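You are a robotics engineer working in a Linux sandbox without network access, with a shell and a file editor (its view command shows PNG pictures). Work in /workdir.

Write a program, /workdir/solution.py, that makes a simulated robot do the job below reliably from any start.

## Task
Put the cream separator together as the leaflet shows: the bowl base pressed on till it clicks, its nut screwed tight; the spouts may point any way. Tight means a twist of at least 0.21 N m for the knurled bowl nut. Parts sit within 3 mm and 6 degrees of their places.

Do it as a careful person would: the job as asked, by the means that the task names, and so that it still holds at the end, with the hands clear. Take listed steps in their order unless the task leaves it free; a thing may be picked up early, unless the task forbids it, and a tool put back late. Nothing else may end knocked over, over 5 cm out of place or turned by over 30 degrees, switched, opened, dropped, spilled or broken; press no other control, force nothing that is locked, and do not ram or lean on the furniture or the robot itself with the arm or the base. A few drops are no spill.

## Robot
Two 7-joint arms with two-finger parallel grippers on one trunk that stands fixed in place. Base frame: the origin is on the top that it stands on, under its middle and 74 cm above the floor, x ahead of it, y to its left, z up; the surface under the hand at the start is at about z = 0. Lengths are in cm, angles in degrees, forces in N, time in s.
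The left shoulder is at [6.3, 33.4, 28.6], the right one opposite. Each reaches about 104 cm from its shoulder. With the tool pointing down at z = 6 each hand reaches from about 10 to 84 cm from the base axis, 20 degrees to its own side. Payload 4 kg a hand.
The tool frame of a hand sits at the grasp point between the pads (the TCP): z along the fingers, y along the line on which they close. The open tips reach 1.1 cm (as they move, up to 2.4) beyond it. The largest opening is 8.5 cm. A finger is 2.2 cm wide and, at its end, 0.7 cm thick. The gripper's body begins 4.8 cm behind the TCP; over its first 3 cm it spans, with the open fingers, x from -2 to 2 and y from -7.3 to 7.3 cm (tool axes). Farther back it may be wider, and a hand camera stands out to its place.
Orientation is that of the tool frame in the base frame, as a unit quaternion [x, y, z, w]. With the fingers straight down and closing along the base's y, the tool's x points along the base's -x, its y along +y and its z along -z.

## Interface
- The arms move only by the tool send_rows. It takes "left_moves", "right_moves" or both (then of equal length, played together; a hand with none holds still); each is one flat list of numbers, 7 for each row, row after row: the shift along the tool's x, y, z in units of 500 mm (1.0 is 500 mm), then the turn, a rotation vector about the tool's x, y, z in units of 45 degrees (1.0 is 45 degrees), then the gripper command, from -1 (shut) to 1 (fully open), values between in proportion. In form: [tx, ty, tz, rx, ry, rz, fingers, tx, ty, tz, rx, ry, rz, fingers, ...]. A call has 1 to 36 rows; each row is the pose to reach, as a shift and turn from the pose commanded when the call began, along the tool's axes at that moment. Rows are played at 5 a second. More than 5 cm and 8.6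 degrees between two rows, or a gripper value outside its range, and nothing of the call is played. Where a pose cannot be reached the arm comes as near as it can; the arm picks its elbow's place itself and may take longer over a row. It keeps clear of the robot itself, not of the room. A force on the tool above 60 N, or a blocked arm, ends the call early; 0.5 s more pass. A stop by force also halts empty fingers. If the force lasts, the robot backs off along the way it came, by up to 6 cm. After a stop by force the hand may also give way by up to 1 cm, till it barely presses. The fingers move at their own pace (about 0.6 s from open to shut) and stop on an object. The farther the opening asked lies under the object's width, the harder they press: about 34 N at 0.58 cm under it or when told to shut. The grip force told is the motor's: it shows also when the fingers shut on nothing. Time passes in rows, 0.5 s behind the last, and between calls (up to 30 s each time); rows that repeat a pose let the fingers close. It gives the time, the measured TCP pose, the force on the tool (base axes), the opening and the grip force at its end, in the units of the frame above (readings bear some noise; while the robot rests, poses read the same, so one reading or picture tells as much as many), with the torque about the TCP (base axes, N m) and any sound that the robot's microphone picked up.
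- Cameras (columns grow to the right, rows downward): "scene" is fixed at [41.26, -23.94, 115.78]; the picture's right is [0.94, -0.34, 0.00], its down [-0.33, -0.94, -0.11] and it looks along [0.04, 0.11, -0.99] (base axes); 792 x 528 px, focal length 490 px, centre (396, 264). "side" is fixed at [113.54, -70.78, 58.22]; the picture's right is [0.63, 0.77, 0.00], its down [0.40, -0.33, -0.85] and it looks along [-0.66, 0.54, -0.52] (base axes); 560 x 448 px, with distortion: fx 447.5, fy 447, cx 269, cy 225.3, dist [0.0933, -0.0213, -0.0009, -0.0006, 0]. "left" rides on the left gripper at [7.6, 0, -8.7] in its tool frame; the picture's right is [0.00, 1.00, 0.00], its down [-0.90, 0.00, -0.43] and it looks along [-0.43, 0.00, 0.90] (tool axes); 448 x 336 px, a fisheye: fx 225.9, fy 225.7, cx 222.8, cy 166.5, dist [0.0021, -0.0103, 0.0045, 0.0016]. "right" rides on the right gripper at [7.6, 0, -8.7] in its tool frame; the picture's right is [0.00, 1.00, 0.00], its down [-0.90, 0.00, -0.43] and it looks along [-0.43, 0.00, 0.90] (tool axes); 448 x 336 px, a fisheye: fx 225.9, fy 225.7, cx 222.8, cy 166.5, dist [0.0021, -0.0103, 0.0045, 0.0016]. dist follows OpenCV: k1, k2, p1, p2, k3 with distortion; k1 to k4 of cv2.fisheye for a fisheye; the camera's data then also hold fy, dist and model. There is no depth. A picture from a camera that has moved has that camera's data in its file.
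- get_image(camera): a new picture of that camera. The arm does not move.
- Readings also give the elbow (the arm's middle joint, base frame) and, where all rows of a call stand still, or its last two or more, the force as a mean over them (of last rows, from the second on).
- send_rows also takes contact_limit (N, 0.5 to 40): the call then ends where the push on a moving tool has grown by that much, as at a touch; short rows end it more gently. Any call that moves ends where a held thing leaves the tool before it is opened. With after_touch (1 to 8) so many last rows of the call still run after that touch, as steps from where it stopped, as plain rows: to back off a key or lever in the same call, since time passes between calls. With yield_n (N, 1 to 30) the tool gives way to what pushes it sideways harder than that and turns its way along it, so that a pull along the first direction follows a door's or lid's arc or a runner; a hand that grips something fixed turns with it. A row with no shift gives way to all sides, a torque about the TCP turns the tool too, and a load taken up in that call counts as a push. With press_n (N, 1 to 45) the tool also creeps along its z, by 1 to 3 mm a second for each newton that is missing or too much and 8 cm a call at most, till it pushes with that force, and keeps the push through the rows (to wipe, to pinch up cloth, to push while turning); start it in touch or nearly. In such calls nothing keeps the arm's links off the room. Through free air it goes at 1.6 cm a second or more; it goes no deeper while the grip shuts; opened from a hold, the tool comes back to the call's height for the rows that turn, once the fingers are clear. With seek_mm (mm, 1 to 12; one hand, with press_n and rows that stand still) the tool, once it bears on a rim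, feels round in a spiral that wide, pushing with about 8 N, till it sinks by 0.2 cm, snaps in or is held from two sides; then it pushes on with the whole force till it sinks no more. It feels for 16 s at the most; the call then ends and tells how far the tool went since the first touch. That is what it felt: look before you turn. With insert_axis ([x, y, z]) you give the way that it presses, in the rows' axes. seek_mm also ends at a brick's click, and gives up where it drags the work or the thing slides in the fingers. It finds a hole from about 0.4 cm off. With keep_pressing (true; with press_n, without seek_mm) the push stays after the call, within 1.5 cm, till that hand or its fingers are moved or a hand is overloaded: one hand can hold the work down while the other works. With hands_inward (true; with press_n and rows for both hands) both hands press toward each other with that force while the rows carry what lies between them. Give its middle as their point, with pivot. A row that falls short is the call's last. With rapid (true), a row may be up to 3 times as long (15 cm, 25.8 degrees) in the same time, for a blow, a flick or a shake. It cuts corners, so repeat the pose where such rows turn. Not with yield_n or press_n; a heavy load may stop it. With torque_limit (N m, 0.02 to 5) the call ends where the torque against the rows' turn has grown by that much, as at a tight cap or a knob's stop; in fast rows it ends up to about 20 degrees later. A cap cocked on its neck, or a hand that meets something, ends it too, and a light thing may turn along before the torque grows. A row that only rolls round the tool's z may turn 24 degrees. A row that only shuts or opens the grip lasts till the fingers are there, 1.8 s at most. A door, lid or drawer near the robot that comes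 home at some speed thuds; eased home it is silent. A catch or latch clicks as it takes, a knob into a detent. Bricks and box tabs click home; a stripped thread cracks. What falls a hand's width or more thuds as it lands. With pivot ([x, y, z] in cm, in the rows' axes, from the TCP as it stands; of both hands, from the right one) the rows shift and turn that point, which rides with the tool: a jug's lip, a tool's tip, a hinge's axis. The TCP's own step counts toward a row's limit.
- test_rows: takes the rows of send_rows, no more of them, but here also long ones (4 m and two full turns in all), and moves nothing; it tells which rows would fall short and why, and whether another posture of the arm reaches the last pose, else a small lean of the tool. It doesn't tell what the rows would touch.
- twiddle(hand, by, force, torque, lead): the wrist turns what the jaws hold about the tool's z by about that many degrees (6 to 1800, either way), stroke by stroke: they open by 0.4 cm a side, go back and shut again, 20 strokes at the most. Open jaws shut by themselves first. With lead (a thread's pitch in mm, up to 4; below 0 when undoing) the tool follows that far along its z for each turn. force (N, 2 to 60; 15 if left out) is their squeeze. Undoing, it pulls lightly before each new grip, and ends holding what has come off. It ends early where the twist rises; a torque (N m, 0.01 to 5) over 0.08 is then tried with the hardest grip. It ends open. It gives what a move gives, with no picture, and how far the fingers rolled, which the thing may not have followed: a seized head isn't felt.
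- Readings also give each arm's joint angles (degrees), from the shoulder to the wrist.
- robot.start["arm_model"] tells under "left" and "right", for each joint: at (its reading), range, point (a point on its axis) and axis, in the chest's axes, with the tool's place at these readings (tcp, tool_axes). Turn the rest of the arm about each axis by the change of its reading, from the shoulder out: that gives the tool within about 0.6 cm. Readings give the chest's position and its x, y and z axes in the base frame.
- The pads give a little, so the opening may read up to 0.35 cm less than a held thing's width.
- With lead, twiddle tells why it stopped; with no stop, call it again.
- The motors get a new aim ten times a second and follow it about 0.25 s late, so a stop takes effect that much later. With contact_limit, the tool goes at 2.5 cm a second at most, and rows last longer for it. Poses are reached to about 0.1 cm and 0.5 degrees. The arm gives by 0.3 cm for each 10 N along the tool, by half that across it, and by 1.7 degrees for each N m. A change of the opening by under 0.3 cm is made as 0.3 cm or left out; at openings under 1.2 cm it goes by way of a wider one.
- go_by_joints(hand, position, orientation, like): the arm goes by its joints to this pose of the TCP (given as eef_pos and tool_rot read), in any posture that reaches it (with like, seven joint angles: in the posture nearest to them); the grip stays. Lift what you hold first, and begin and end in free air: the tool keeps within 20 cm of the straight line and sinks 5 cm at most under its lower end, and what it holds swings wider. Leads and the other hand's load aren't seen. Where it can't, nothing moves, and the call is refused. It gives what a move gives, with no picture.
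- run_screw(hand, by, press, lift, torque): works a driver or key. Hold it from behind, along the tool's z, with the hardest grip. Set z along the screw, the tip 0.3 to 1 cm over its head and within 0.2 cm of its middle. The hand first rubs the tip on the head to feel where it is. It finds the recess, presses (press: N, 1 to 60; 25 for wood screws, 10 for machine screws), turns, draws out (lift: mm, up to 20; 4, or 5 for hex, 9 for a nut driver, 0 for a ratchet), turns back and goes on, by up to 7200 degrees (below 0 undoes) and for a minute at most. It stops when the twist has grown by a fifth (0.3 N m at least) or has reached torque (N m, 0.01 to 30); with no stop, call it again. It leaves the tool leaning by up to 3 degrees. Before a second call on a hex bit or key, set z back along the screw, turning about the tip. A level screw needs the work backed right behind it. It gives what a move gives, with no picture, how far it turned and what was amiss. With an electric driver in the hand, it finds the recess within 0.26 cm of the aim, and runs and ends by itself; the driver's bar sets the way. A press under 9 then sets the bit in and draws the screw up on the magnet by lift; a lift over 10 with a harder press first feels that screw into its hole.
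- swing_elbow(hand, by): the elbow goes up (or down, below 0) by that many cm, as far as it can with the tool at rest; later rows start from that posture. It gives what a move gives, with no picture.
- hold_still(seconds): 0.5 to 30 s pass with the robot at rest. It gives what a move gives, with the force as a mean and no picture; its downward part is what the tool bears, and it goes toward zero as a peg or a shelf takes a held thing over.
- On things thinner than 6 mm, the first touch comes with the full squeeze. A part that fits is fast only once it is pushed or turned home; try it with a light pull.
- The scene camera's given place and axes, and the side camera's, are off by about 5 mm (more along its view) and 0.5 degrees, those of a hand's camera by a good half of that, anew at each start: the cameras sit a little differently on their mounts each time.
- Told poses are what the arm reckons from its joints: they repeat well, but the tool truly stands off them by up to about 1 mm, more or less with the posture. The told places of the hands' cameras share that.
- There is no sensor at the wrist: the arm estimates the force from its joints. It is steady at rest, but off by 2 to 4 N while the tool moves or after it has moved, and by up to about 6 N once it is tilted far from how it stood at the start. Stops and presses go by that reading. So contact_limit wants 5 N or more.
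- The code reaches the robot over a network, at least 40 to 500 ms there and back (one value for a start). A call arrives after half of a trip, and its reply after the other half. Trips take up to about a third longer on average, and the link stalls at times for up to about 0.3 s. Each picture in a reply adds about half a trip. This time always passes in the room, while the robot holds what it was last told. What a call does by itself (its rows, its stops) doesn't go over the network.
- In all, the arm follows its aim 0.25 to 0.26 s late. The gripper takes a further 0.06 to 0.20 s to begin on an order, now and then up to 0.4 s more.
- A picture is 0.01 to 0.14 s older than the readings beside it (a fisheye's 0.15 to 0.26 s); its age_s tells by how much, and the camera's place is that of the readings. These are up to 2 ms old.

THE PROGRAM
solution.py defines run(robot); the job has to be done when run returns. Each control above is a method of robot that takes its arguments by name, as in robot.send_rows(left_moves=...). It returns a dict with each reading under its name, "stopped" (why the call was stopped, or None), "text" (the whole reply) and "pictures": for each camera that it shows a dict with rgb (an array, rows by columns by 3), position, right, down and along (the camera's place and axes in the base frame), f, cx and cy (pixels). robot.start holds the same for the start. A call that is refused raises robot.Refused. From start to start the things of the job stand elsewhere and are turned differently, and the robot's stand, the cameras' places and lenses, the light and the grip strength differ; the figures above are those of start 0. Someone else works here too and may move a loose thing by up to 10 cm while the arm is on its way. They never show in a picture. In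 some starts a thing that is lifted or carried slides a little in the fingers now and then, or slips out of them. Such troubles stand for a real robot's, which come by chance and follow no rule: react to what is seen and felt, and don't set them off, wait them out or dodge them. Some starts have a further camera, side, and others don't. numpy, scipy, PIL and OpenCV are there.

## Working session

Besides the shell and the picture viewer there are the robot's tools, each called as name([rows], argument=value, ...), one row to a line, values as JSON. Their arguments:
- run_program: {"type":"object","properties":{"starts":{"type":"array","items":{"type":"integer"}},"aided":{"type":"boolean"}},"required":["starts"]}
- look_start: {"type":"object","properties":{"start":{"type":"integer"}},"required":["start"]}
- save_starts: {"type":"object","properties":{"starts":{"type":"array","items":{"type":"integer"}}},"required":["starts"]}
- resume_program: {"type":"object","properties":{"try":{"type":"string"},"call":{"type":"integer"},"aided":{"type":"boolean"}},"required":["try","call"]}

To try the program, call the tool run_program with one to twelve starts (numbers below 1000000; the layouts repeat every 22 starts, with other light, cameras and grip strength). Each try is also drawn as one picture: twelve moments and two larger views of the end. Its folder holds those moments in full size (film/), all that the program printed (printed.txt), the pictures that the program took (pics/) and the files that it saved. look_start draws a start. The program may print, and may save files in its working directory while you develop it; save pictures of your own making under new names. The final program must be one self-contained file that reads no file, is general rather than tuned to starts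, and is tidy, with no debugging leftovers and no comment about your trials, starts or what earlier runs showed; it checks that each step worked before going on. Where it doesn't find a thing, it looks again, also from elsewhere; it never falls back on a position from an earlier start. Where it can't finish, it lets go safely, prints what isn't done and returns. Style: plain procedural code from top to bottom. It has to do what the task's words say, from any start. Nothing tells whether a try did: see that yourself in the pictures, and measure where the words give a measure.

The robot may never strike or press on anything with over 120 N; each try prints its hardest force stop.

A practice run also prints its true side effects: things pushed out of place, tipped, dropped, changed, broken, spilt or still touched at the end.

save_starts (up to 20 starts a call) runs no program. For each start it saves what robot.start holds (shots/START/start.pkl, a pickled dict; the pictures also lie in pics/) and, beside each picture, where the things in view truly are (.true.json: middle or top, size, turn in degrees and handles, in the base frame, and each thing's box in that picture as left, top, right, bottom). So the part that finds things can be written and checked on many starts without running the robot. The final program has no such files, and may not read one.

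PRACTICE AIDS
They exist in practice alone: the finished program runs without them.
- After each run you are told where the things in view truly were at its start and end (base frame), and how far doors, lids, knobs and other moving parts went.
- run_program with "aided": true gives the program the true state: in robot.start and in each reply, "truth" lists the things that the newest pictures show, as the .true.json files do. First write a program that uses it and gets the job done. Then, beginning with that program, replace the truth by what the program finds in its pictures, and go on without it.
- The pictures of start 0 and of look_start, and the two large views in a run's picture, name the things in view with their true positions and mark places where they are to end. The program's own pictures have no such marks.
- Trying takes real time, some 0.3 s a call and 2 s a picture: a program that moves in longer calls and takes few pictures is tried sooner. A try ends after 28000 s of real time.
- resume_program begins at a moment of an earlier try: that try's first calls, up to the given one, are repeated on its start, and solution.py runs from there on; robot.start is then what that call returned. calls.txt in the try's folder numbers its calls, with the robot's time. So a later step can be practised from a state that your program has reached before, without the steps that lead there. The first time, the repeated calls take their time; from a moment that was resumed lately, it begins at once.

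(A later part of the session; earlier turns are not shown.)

View /workdir/tmp/m.png

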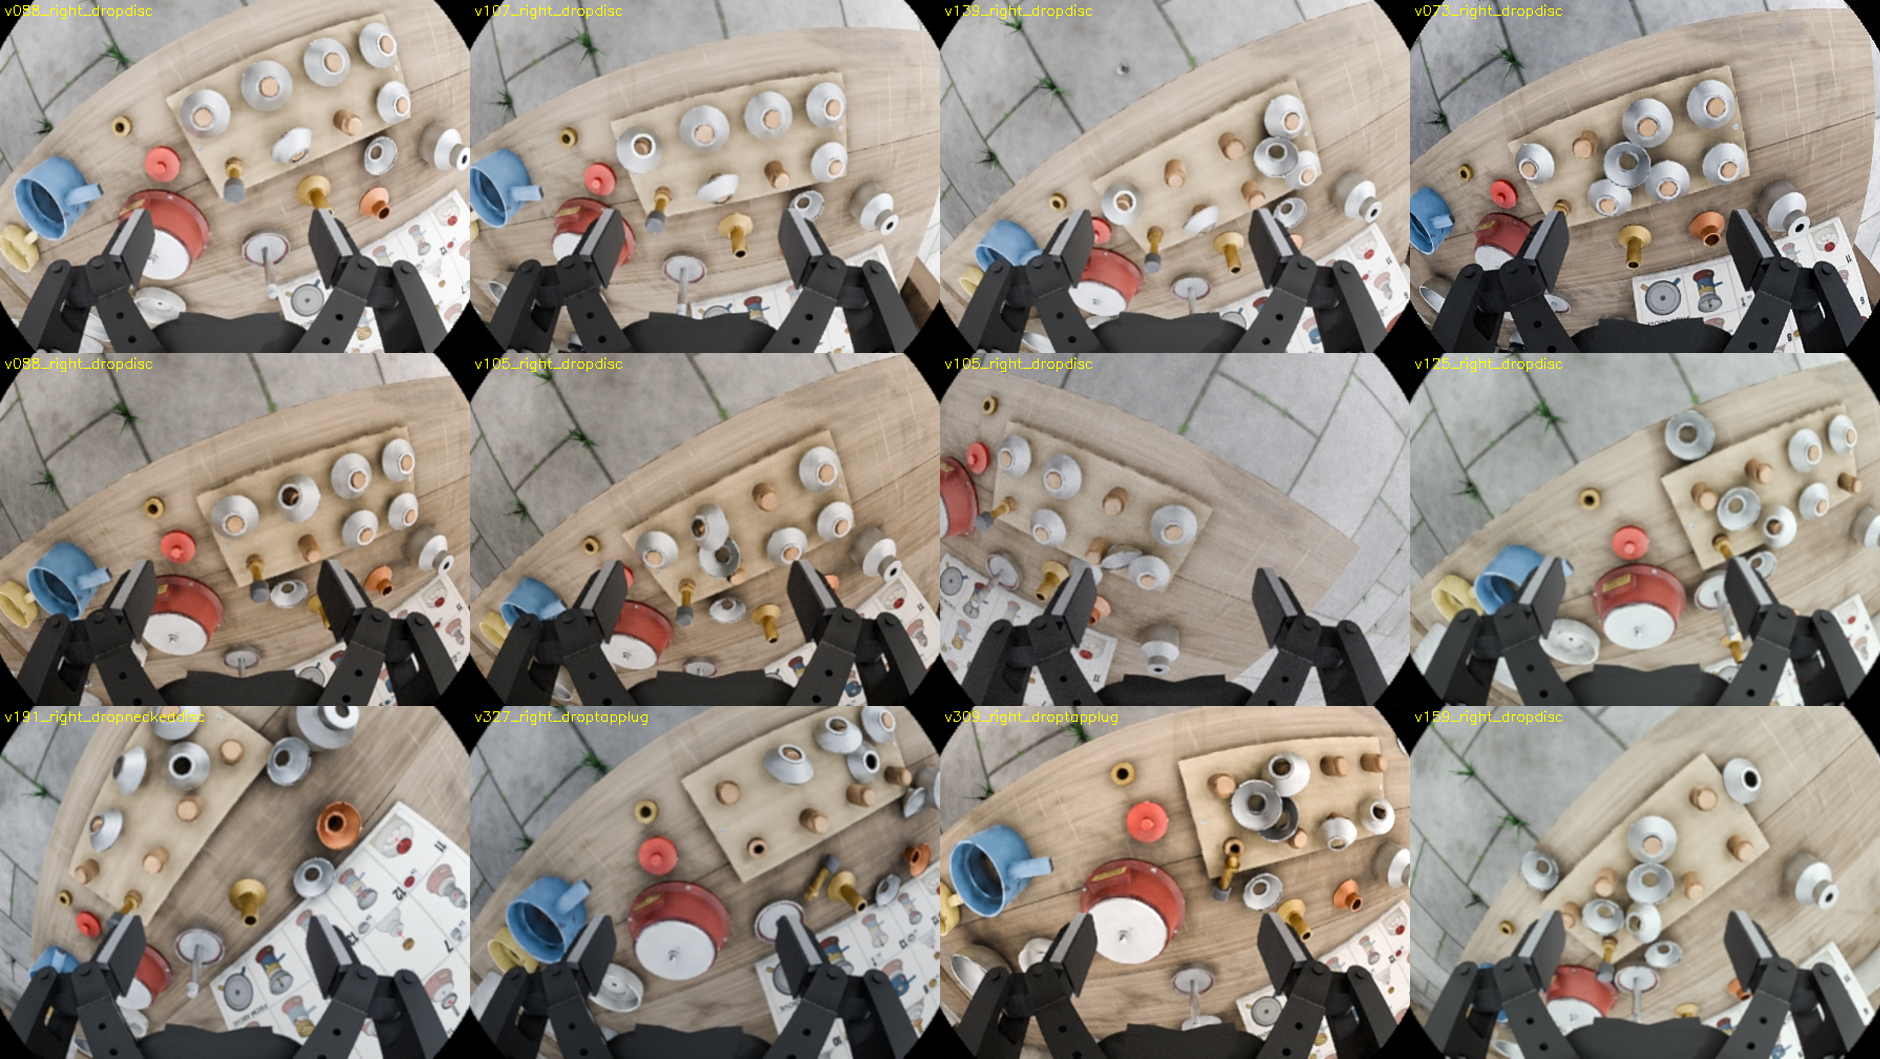

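```bash
cd /workdir; ls dev; wc -l dev/*.py; cat dev/p1_head.py
```

```text
build.sh
cam.py
devlib.py
e1.py
e2.py
e3.py
e4.py
fit0.py
geo.py
instr.py
lib0.py
p1_head.py
p2_vision.py
p3_motion.py
p4_finding.py
p5_job.py
rep_det.py
sift_cal.py
test_det.py
   48 dev/cam.py
   29 dev/devlib.py
   22 dev/e1.py
   64 dev/e2.py
   52 dev/e3.py
   65 dev/e4.py
   70 dev/fit0.py
   47 dev/geo.py
   51 dev/instr.py
   98 dev/lib0.py
  123 dev/p1_head.py
  375 dev/p2_vision.py
  239 dev/p3_motion.py
  144 dev/p4_finding.py
  219 dev/p5_job.py
   12 dev/rep_det.py
   55 dev/sift_cal.py
   27 dev/test_det.py
 1740 total
"""Assemble the cream separator in the leaflet's order. Lengths in cm, angles in degrees.

Every part is a solid of revolution. Its pose is a pair (foot, axis): the middle of its
underside and the unit vector along which it stands.
"""
import cv2
import numpy as np
from scipy import ndimage
from scipy.optimize import least_squares
from scipy.spatial.transform import Rotation

UP = np.array([0.0, 0.0, 1.0])
HANDS = ("left", "right")

# outline: half the cross-section as (radius, height); rings: the edges that show in a
# picture, the plainest from above first; paint: (radius, height, colour) on the surface.
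SHAPES = {
    "housing": dict(
        outline=[(0, 0), (7.6, 0), (7.6, .6), (6.8, .6), (5.6, 5.6), (5.13, 5.6), (5.13, 6),
                 (.8, 6), (.8, 6.3), (.4, 6.3), (.4, 7.2), (0, 7.2)],
        rings=[(5.13, 5.97), (7.6, .6), (.8, 6.2)],
        paint=[(2.5, 6, "steel"), (4.5, 6, "steel"), (6.2, 3.1, "red"), (7.1, .6, "red")]),
    "base": dict(
        outline=[(0, 0), (3.8, 0), (3.8, 1.65), (3.53, 1.65), (3.53, 1.25), (.6, 1.25),
                 (.6, 10.1), (0, 10.2)],
        rings=[(3.83, 1.65), (3.11, 1.28), (3.53, 1.62), (.58, 1.15), (.55, 10.08)],
        paint=[(1.5, 1.25, "steel"), (2.5, 1.25, "steel"), (3.3, 1.28, "gasket")]),
    "distributor": dict(
        outline=[(.68, 1.2), (2.3, 0), (2.6, 0), (2.6, .33), (1.15, 1.4), (.95, 1.4), (.95, 6),
                 (.68, 6)],
        rings=[(2.59, .33), (.68, 6.05), (.95, 5.97)],
        paint=[(1.6, 1.07, "brass"), (2.2, .63, "brass"), (.95, 3.5, "brass"), (.2, 6, "dark")]),
    "disc": dict(
        outline=[(1.07, 1.6), (2.55, 0), (2.8, 0), (2.8, .32), (1.39, 1.72), (1.39, 1.93),
                 (1.07, 1.93)],
        rings=[(2.81, .32), (1.07, 1.93), (1.39, 1.93)],
        paint=[(1.8, 1.31, "steel"), (2.4, .72, "steel")]),
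    "necked disc": dict(
        outline=[(1.03, 1.6), (2.55, 0), (2.8, 0), (2.8, .35), (1.28, 1.75), (1.28, 3.4),
                 (1.03, 3.4)],
        rings=[(2.8, .35), (1.02, 3.45), (1.3, 1.74), (1.26, 3.37)],
        paint=[(1.7, 1.36, "copper"), (2.4, .72, "copper")]),
    "hood": dict(
        outline=[(.71, 7.3), (1.5, 7.3), (1.5, 5.8), (3.1, 4.1), (3.1, 0), (3.4, 0), (3.4, 4.18),
                 (1.79, 6), (1.79, 7.8), (.71, 7.8)],
        rings=[(3.41, 4.18), (.72, 7.83), (1.79, 7.75), (1.79, 6), (3.4, .05)],
        paint=[(1.25, 7.8, "steel"), (2.4, 5.31, "steel"), (3, 4.63, "steel"), (.2, 7.8, "dark")]),
    "nut": dict(
        outline=[(.68, 0), (1.35, 0), (1.35, 1.2), (.68, 1.2)],
        rings=[(1.33, 1.16), (.69, 1.23), (1.36, .06)],
        paint=[(1.02, 1.2, "brass"), (.2, 1.2, "dark")]),
    "skim spout": dict(
        outline=[(5.2, 0), (5.6, 0), (5.6, 7.4), (5.2, 7.4), (5.2, 4.7), (4, 4.95), (4, 4.35),
                 (5.2, 4.2)],
        rings=[(5.62, 7.37), (5.18, 7.32), (4.03, 4.37), (5.6, .05)],
        paint=[(5.4, 7.4, "blue"), (4.6, 4.83, "blue"), (5.6, 3, "blue")]),
    "cream spout": dict(
        outline=[(2.62, .8), (4.8, .6), (4.8, 0), (5.1, 0), (5.1, .55), (5.62, .55), (5.62, 4.8),
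                 (5.2, 4.8), (5.2, 1.05), (2.62, 1.1)],
        rings=[(5.63, 4.75), (2.63, 1.1), (5.18, 4.7), (5.63, .55)],
        paint=[(3.2, 1.09, "yellow"), (4.4, 1.07, "yellow"), (5.4, 4.8, "yellow")]),
    "float chamber": dict(
        outline=[(.35, 0), (5.1, 0), (5.1, .55), (5.62, .55), (5.62, 3.4), (5.2, 3.4), (5.2, .82),
                 (2.92, .82), (2.92, 1.45), (2.6, 1.45), (2.6, .82), (.35, .82)],
        rings=[(5.63, 3.35), (2.94, 1.45), (.37, .8), (5.18, 3.3), (5.63, .55)],
        paint=[(1.6, .82, "steel"), (4, .82, "steel"), (5.4, 3.4, "steel")]),
    "float": dict(
        outline=[(0, 0), (2.2, 0), (2.4, .25), (2.4, 1.15), (.68, 1.36), (.68, 2.3), (0, 2.3)],
        rings=[(2.41, 1.15), (.68, 2.28), (.68, 1.37), (2.39, .25)],
        paint=[(.3, 2.3, "red"), (1.2, 1.3, "red"), (2, 1.2, "red")]),
    "tank": dict(
        outline=[(.62, 0), (5.1, 0), (5.1, .55), (6, .55), (7.5, 3.4), (8.25, 7.1), (7.95, 7.1),
                 (7.2, 3.5), (5.7, .88), (1.2, .88), (1.2, 2), (.62, 2)],
        rings=[(8.25, 7.03), (1.21, 1.98), (.64, 1.98), (1.2, .88), (5.7, .88)],
        paint=[(.92, 2, "brass"), (3, .88, "steel"), (5, .88, "steel"), (7.55, 5.2, "steel")]),
    "tap plug": dict(
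        outline=[(0, 0), (.5, 0), (.5, 1.15), (1.02, 1.15), (1.02, 1.65), (.58, 2), (.58, 5.47),
                 (1.07, 5.47), (1.07, 7.05), (.8, 7.33), (0, 7.33)],
        rings=[(1.09, 7.06), (1.06, 5.47), (.8, 7.36), (1.01, 1.66), (.58, 2)],
        paint=[(.4, 7.33, "slate"), (1.07, 6.2, "slate"), (.58, 3, "brass"), (.58, 4.5, "brass")]),
    "pipe": dict(outline=[(0, 0), (1.5, 0), (1.5, 6.8), (0, 6.8)]),
    "post": dict(outline=[(0, 0), (7, 0), (7, 39), (0, 39)]),
}
PIPE_HEIGHT = {"skim spout": 5.3, "cream spout": 2}
RACK_HEIGHT = {"disc": 2.62, "tap plug": 1.4}

# Colours as stretches (from, to, width) in log(R/G), log(G/B), with grey at the origin.
WOOD = np.array([.115, .14])
COLOURS = {
    "wood": ((.11, .12), (.12, .21), .045),
    "steel": ((-.02, -.03), (.025, .04), .045),
    "slate": ((-.04, -.07), (.02, .02), .05),
    "brass": ((.14, .34), (.36, 1.3), .07),
    "yellow": ((.11, .36), (.2, 1.1), .07),
    "copper": ((.36, .29), (.85, 1), .11),
    "red": ((.35, .05), (1.4, .35), .13),
    "gasket": ((.17, .01), (.8, .15), .08),
    "blue": ((-.16, -.11), (-1.2, -.6), .11),
}

# width: what the jaws hold; tips: the fingertips' height over the part's foot; wall: the radius
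# at which a wide part is held by its wall; seat: the foot's height in the finished separator;
# entry: the foot's height where the part first meets a close fit.
PARTS = {
    "base": dict(width=1.2, tips=5.5, seat=6.45, entry=7.2),
    "distributor": dict(width=1.9, tips=3.4, seat=7.7, entry=15.5),
    "disc": dict(width=5.6, tips=-.45, seat=7.95, entry=15),
    "necked disc": dict(width=2.55, tips=1.95, seat=11.4, entry=15),
    "hood": dict(width=3.6, tips=6.25, seat=7.7, entry=13.5),
    "nut": dict(width=2.7, tips=.3, seat=15.5, entry=16.5),
    "skim spout": dict(width=.4, tips=5.4, wall=5.4, seat=5.6, entry=8),
    "cream spout": dict(width=.4, tips=2.2, wall=5.4, seat=12.45, entry=13.5),
    "float chamber": dict(width=.4, tips=1.2, wall=5.4, seat=16.7, entry=17.3),
    "float": dict(width=1.35, tips=1.55, seat=17.5, entry=18.2),
    "tank": dict(width=2.4, tips=1.12, seat=19.55, entry=20.2),
    "tap plug": dict(width=2.15, tips=5.3, seat=20.4, entry=21.6),
}
DISCS, DISC_PITCH = 7, .5
CAMERA = np.array([7.6, 0, -8.7])
FULL_OPENING = 8.5
WHOLE_TABLE = (0, 95, -95, 95)
ORDER = ["base", "distributor", *["disc"] * DISCS, "necked disc", "hood", "nut", "skim spout",
         "cream spout", "float chamber", "float", "tank", "tap plug"]
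```

```bash
cd /workdir; cat dev/p2_vision.py
```

```text
# ------------------------------------------------------------------ geometry

def unit(v):
    return v / np.maximum(np.linalg.norm(v, axis=-1, keepdims=True), 1e-9)


def heading(angle):
    return np.array([np.cos(np.radians(angle)), np.sin(np.radians(angle)), 0.0])


def bearing(v):
    return float(np.degrees(np.arctan2(v[1], v[0])))


def turn_by(vector):
    return Rotation.from_rotvec(vector, degrees=True).as_matrix()


def angle_between(a, b):
    return float(np.degrees(np.arccos(np.clip(a @ b, -1, 1))))


def frame_of(axis):
    side = unit(np.cross([0, 1, 0] if abs(axis[1]) < .9 else [1, 0, 0], axis))
    return np.column_stack([side, np.cross(axis, side), axis])


def circle(radius, height, count):
    a = np.arange(count) * 2 * np.pi / count
    return np.column_stack([radius * np.cos(a), radius * np.sin(a), np.full(count, float(height))])


def size_of(kind):
    """The part's greatest radius and its height."""
    return np.max(SHAPES[kind]["outline"], axis=0)


def section_of(kind):
    """The cross-section as a mask of 50 cells to the cm, a little inside the true surface."""
    shape = SHAPES[kind]
    if "section" not in shape:
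        mask = np.zeros((600, 500), np.uint8)
        cv2.fillPoly(mask, [np.round(np.array(shape["outline"]) * 50).astype(np.int32)], 1)
        whole = np.pad(np.hstack([mask[:, ::-1], mask]), ((4, 0), (0, 0)))
        shape["section"] = cv2.erode(whole, np.ones((7, 7), np.uint8))[4:, 500:] > 0
    return shape["section"]


def fingertip(gap):
    """How far the tips reach beyond the TCP at this opening."""
    return 2.4 - 5.7 + np.sqrt(5.7 ** 2 - (gap / 2 - .6) ** 2)


def box_points(low, high, step):
    spans = [np.linspace(a, b, int(np.ceil((b - a) / step)) + 1) for a, b in zip(low, high)]
    return np.stack(np.meshgrid(*spans, indexing="ij"), -1).reshape(-1, 3)


def gripper_boxes(gap):
    """Fingers, their links and the palm as boxes (low corner, high corner) in the tool frame."""
    tip, half = fingertip(gap), gap / 2
    boxes = [((-2, -6.5 - .1 * gap, -7.8), (2, 6.5 + .1 * gap, -4.8))]
    for width, inner, outer, back, front in ((1.1, half, half + .75, tip - 2, tip),
                                             (1.1, half, half + 1.4, tip - 3.8, tip - 2),
                                             (1.6, half + .3, half + 2.6, tip - 5, tip - 3.8),
                                             (2, half * .4, 5 + .25 * gap, -4.8, tip - 5)):
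        boxes.append(((-width, inner, back), (width, outer, front)))
        boxes.append(((-width, -outer, back), (width, -inner, front)))
    return boxes


# ------------------------------------------------------------------ pictures

def project(view, points):
    x, y, z = np.moveaxis((points - view["eye"]) @ view["axes"], -1, 0)
    k = view["dist"]
    if view["model"] == "fisheye":
        r = np.maximum(np.hypot(x, y), 1e-9)
        t = np.minimum(np.arctan2(r, z), 1.4)
        s = t * t
        scale = t * (1 + s * (k[0] + s * (k[1] + s * (k[2] + s * k[3])))) / r
        u, v = x * scale, y * scale
    else:
        a, b = x / np.maximum(z, 1e-3), y / np.maximum(z, 1e-3)
        s = np.minimum(a * a + b * b, 1.5)
        scale = 1 + s * (k[0] + s * (k[1] + s * k[4]))
        u = a * scale + 2 * k[2] * a * b + k[3] * (s + 2 * a * a)
        v = b * scale + 2 * k[3] * a * b + k[2] * (s + 2 * b * b)
    return np.stack([view["cx"] + view["fx"] * u, view["cy"] + view["fy"] * v], -1)


def sample(image, pixels, method=cv2.INTER_LINEAR):
    grid = np.clip(pixels, -9, 2000).astype(np.float32).reshape(len(pixels), -1, 2)
    values = cv2.remap(image, grid[..., 0], grid[..., 1], method)
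    return values.reshape(pixels.shape[:-1] + image.shape[2:])


def chroma_of(rgb):
    log = np.log(cv2.GaussianBlur(rgb.astype(np.float32), (0, 0), .6) + 8)
    return log[..., :2] - log[..., 1:], log.mean(-1)


def white_balance(rgb):
    """A camera's colour cast and the wood's brightness, from the grey and the wood it shows."""
    chroma, light = chroma_of(rgb)
    lit = (light > 4.1) & (light < 5.45)
    bins = np.arange(-.305, .45, .01)
    counts = np.histogram2d(*chroma[lit].T, bins=[bins, bins])[0]
    counts = np.sqrt(ndimage.gaussian_filter(counts, 1.5))
    both = (counts * ndimage.shift(counts, -WOOD / .01, order=1))[15:46, 15:46]
    cast = (np.array(np.unravel_index(np.argmax(both), both.shape)) - 15) * .01
    wooden = lit & (np.linalg.norm(chroma - cast - WOOD, axis=-1) < .05)
    return cast, float(np.median(light[wooden if wooden.any() else lit]))


def slopes_of(image):
    return cv2.Scharr(image, cv2.CV_32F, 1, 0) / 32, cv2.Scharr(image, cv2.CV_32F, 0, 1) / 32


def edge_field(gx, gy, floor):
    """Edge direction as a doubled angle; its length is near 1 at a clear edge and 0 elsewhere."""
    xx, yy, xy = (gx * gx).sum(-1), (gy * gy).sum(-1), (gx * gy).sum(-1)
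    return np.stack([xx - yy, 2 * xy], -1) / (xx + yy + floor * floor)[..., None]


def remount(view, mount):
    """Correct a view's place by the camera's error on its mount (shift, turn)."""
    view["eye"] = view["told eye"] + view["told axes"] @ mount[:3]
    view["axes"] = view["told axes"] @ turn_by(mount[3:])


def make_view(picture, balance, mount, tool=None, gap=None):
    axes = np.column_stack([picture["right"], picture["down"], picture["along"]])
    view = {"told eye": np.array(picture["position"], float),
            "told axes": Rotation.from_matrix(axes).as_matrix(),
            "model": picture.get("model"), "dist": picture.get("dist", np.zeros(5)),
            "fx": picture["f"], "fy": picture.get("fy", picture["f"]),
            "cx": picture["cx"], "cy": picture["cy"], "tool": tool, "maps": {}}
    remount(view, mount)
    cast, wood_light = balance
    chroma, light = chroma_of(picture["rgb"])
    view["chroma"], view["light"] = chroma - cast.astype(np.float32), light - wood_light
    view["image"] = cv2.GaussianBlur(picture["rgb"].astype(np.float32), (0, 0), .55)
    view["image"] *= 140 / np.exp(wood_light)
    view["gx"], view["gy"] = slopes_of(view["image"])
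    view["edges"] = edge_field(view["gx"], view["gy"], 9)

    rows, columns = np.indices(light.shape)
    inside = np.zeros(light.shape, bool)
    inside[3:-3, 3:-3] = True
    if view["model"] == "fisheye":
        inside &= np.hypot(columns - view["cx"], rows - view["cy"]) < view["fx"]
    gripper = np.zeros(light.shape, np.uint8)
    if tool is not None:
        for low, high in gripper_boxes(gap):
            pixels = project(view, tool[0] + box_points(low, high, 1.5) @ tool[1].T)
            cv2.fillConvexPoly(gripper, cv2.convexHull(np.round(pixels).astype(np.int32)), 1)
        gripper = cv2.dilate(gripper, np.ones((7, 7), np.uint8))
    view["inside"] = inside.astype(np.float32)
    view["free"] = (inside & (gripper == 0)).astype(np.float32)
    return view


def colour_map(view, colour):
    """How well each pixel has this colour, from 0 to 1."""
    if colour not in view["maps"]:
        if colour == "dark":
            match = np.clip((-view["light"] - .3) / .4, 0, 1)
        else:
            start, end, width = COLOURS[colour]
            offset, span = view["chroma"] - start, np.subtract(end, start)
            share = np.clip(offset @ span / (span @ span), 0, 1)[..., None]
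            miss = np.linalg.norm(offset - share * span, axis=-1)
            match = np.exp(-.5 * (miss / (width * (1 + share[..., 0] * (span @ span > .1)))) ** 4)
            if colour == "steel":
                match *= np.clip((view["light"] + .9) / .3, 0, 1)
            if colour == "slate":
                match *= np.clip((.3 - view["light"]) / .15, 0, 1)
        view["maps"][colour] = match.astype(np.float32)
    return view["maps"][colour]


def in_sight(view, points, solids):
    """Which points lie in the picture, hidden neither by the gripper nor by these solids."""
    pixels = project(view, points)
    seen = sample(view["free"], pixels) > .99
    if view["tool"] is not None:
        before_fingers = (points - view["tool"][0]) @ view["tool"][1] - (1.3, 0, 0)
        near = (before_fingers[:, 0] > 0) & (before_fingers[:, 2] < 2)
        seen |= near & (sample(view["inside"], pixels) > .99)
    steps = np.arange(.1, 13, .1)[None, :, None]
    rays = points[:, None] + unit(view["eye"] - points)[:, None] * steps
    for kind, (foot, axis) in solids:
        height = (rays - foot) @ axis
        radius = np.sqrt(np.maximum(((rays - foot) ** 2).sum(-1) - height ** 2, 0))
        cells = np.clip(height * 50 + .5, 0, 599), np.clip(radius * 50 + .5, 0, 499)
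        seen &= ~section_of(kind)[cells[0].astype(int), cells[1].astype(int)].any(1)
    return seen


def visible_edges(view, kind, pose, others=()):
    """Points on the part's rings and side contours, with tangents, in the part's frame."""
    foot, axis = pose
    frame = frame_of(axis)
    eye = (view["eye"] - foot) @ frame
    points, tangents = [], []
    for radius, height in SHAPES[kind]["rings"]:
        ring = circle(radius, height, int(16 + 14 * radius))
        points.append(ring)
        tangents.append(unit(np.cross(UP, ring)))
    outline = np.array(SHAPES[kind]["outline"], float)
    for (r0, z0), (r1, z1) in zip(outline, outline[1:]):
        if z1 - z0 < .9 or r1 == 0:
            continue
        cosine = (r0 + (r1 - r0) / (z1 - z0) * (eye[2] - z0)) / max(np.hypot(*eye[:2]), 1e-6)
        if abs(cosine) < .9:
            for side in (-1, 1):
                out = heading(bearing(eye) + side * np.degrees(np.arccos(cosine)))
                low, high = r0 * out + z0 * UP, r1 * out + z1 * UP
                shares = np.linspace(0, 1, int(3 * (z1 - z0)) + 2)[1:-1, None]
                points.append(low + shares * (high - low))
                tangents.append(np.tile(unit(high - low), (len(shares), 1)))
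    points, tangents = np.vstack(points), np.vstack(tangents)
    seen = in_sight(view, foot + points @ frame.T, [(kind, pose), *others])
    return points[seen], tangents[seen]


def pixels_and_normals(view, points, tangents):
    pixels = project(view, points)
    along = unit(project(view, points + .02 * tangents) - pixels)
    return pixels, np.stack([along[..., 1], -along[..., 0]], -1)


def edge_agreement(view, pixels, normals):
    field = sample(view["edges"], pixels)
    x, y = normals[..., 0], normals[..., 1]
    return field[..., 0] * (x * x - y * y) + field[..., 1] * 2 * x * y


def nearest_edges(view, pixels, normals, reach):
    """For each pixel the offset along its normal to the best edge, and that edge's weight."""
    steps = np.arange(-reach - .25, reach + .3, .25)
    line = pixels[:, None] + normals[:, None] * steps[None, :, None]
    gx, gy = (sample(view[name], line, cv2.INTER_CUBIC) for name in ("gx", "gy"))
    across = np.linalg.norm(gx * normals[:, None, :1] + gy * normals[:, None, 1:], axis=-1)
    peaks = (across[:, 1:-1] > across[:, :-2]) & (across[:, 1:-1] >= across[:, 2:])
    best = np.argmax(peaks * across[:, 1:-1] * np.exp(-.5 * (steps[1:-1] / reach) ** 2), 1) + 1
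    index = np.arange(len(pixels))
    before, top, after = (across[index, best + k] for k in (-1, 0, 1))
    offsets = steps[best] + .125 * (before - after) / np.minimum(before - 2 * top + after, -1e-6)
    offsets = np.where(peaks.any(1), offsets, 0)
    agreement = edge_agreement(view, line[index, best], normals)
    return offsets, np.where(peaks.any(1), np.clip(agreement, 0, 1), 0)


def moved(pose, change, axes, pivot):
    """The pose shifted and turned (change: six numbers along axes) about a point on its axis."""
    foot, axis = pose
    new_axis = turn_by(axes @ change[3:]) @ axis
    return foot + pivot * (axis - new_axis) + axes @ change[:3], new_axis


def fit_pose(view, kind, pose, freedom, axes=np.eye(3), pivot=0.0, others=()):
    """Pull the part's edges onto the picture's; freedom is how far each of six numbers may go."""
    freedom = np.asarray(freedom, float)
    change = np.zeros(6)
    for reach in (2.5, 1.75, 1.25, 1.25):
        now = moved(pose, change, axes, pivot)
        points, tangents = visible_edges(view, kind, now, others)
        if len(points) < 12:
            break
        frame = frame_of(now[1])
        arms, centre = (points - pivot * UP) @ frame.T, now[0] + pivot * now[1]
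        pixels, normals = pixels_and_normals(view, centre + arms, tangents @ frame.T)
        offsets, weights = nearest_edges(view, pixels, normals, reach)
        motions = [*axes.T, *(np.radians(np.cross(line, arms)) for line in axes.T)]
        slope = np.column_stack([((project(view, centre + arms + .01 * motion) - pixels)
                                  * normals).sum(-1) / .01 for motion in motions]) * freedom
        step = np.zeros(6)
        for _ in range(6):
            trust = weights / (1 + ((offsets - slope @ step) / (.35 * reach)) ** 2)
            step = np.linalg.solve(slope.T @ (slope * trust[:, None]) + np.eye(6),
                                   slope.T @ (trust * offsets) - change / np.maximum(freedom, 1e-9))
        change += step * freedom
    return moved(pose, change, axes, pivot)


def match_of(view, kind, pose, others=()):
    """How well the picture shows the part at this pose, by edges and colours, from 0 to 1."""
    foot, axis = pose
    frame = frame_of(axis)
    points, tangents = visible_edges(view, kind, pose, others)
    if len(points) < 20:
        return 0.0
    pixels, normals = pixels_and_normals(view, foot + points @ frame.T, tangents @ frame.T)
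    offsets, weights = nearest_edges(view, pixels, normals, 1.5)
    edges = np.mean(weights * np.exp(-.5 * (offsets / .9) ** 2))
    shares = {}
    for radius, height, colour in SHAPES[kind]["paint"]:
        spots = foot + circle(radius, height, 20) @ frame.T
        seen = in_sight(view, spots, [(kind, pose), *others])
        if seen.sum() > 3:
            match = sample(colour_map(view, colour), project(view, spots[seen]))
            shares.setdefault(colour, []).extend(match)
    if not shares:
        return 0.0
    colours = [np.mean(match) for match in shares.values()]
    return float(np.sqrt(edges * (np.mean(colours) + min(colours)) / 2))


def search_pose(view, kind, pose, spans, freedom, axes=np.eye(3), pivot=0.0, others=()):
    """The best pose within spans (six pairs: how far, in what steps) of this one, and its match."""
    points, tangents = visible_edges(view, kind, pose, others)
    if len(points) < 20:
        return pose, 0.0
    thin = slice(None, None, 1 + len(points) // 120)
    frame = frame_of(pose[1])
    arms, tangents = (points[thin] - pivot * UP) @ frame.T, tangents[thin] @ frame.T
    ranges = [np.arange(-int(far / step), int(far / step) + 1) * step for far, step in spans]
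    changes = np.stack(np.meshgrid(*ranges, indexing="ij"), -1)
    flat = changes.reshape(-1, 6)
    turns = turn_by(flat[:, 3:] @ axes.T).transpose(0, 2, 1)
    centres = pose[0] + pivot * pose[1] + flat[:, :3] @ axes.T
    pixels, normals = pixels_and_normals(view, centres[:, None] + arms @ turns, tangents @ turns)
    scores = edge_agreement(view, pixels, normals).mean(1).reshape(changes.shape[:-1])
    peaks = np.flatnonzero(scores == ndimage.maximum_filter(scores, 3))
    results = []
    for peak in peaks[np.argsort(-scores.ravel()[peaks])[:3]]:
        start = moved(pose, flat[peak], axes, pivot)
        fitted = fit_pose(view, kind, start, freedom, axes, pivot, others)
        results.append((fitted, match_of(view, kind, fitted, others)))
    return max(results, key=lambda result: result[1])


def plan_view(view, area, cell, height):
    """Where the cells of a level grid at this height lie in the picture."""
    key = (area, cell, round(height * 2) / 2)
    if key not in view["maps"]:
        x, y = np.arange(area[0], area[1], cell), np.arange(area[2], area[3], cell)
        grid = np.stack(np.broadcast_arrays(x[:, None], y[None, :], key[2]), -1)
        view["maps"][key] = project(view, grid).astype(np.float32)
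    return view["maps"][key]


def ring_kernel(radius, cell):
    """A ring-shaped weight, and the doubled angle of its normal, on a grid."""
    half = int(radius / cell) + 2
    x, y = np.indices((2 * half + 1, 2 * half + 1)) - half
    weight = np.clip(1 - abs(np.hypot(x, y) - radius / cell), 0, 1)
    angle = 2 * np.arctan2(x, y)
    return weight / weight.sum(), np.cos(angle), np.sin(angle)


def find_standing(view, kind, area, level, cell=.25, count=4):
    """Parts of this kind standing at this level within area (x0, x1, y0, y1), as (pose, match)."""
    shape, edges, colours = SHAPES[kind], 0, 0
    for radius, height in shape["rings"][:2]:
        flat = sample(view["image"], plan_view(view, area, cell, level + height))
        field = edge_field(*slopes_of(cv2.GaussianBlur(flat, (0, 0), .7)), 30 * cell)
        weight, cosine, sine = ring_kernel(radius, cell)
        edges += (cv2.filter2D(field[..., 0], -1, weight * cosine)
                  + cv2.filter2D(field[..., 1], -1, weight * sine)) / 2
    for radius, height, colour in shape["paint"]:
        flat = sample(colour_map(view, colour), plan_view(view, area, cell, level + height))
        colours += cv2.filter2D(flat, -1, ring_kernel(radius, cell)[0]) / len(shape["paint"])
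    scores = np.maximum(edges, 0) * colours
    peaks = np.argwhere((scores == ndimage.maximum_filter(scores, int(2.5 / cell))) & (scores > .06))
    found = []
    for i, j in peaks[np.argsort(-scores[tuple(peaks.T)])[:count]]:
        foot = np.array([area[0] + i * cell, area[2] + j * cell, level])
        pose = fit_pose(view, kind, (foot, UP), (1, 1, 0, 0, 0, 0))
        found.append((pose, match_of(view, kind, pose)))
    return sorted(found, key=lambda result: -result[1])
```

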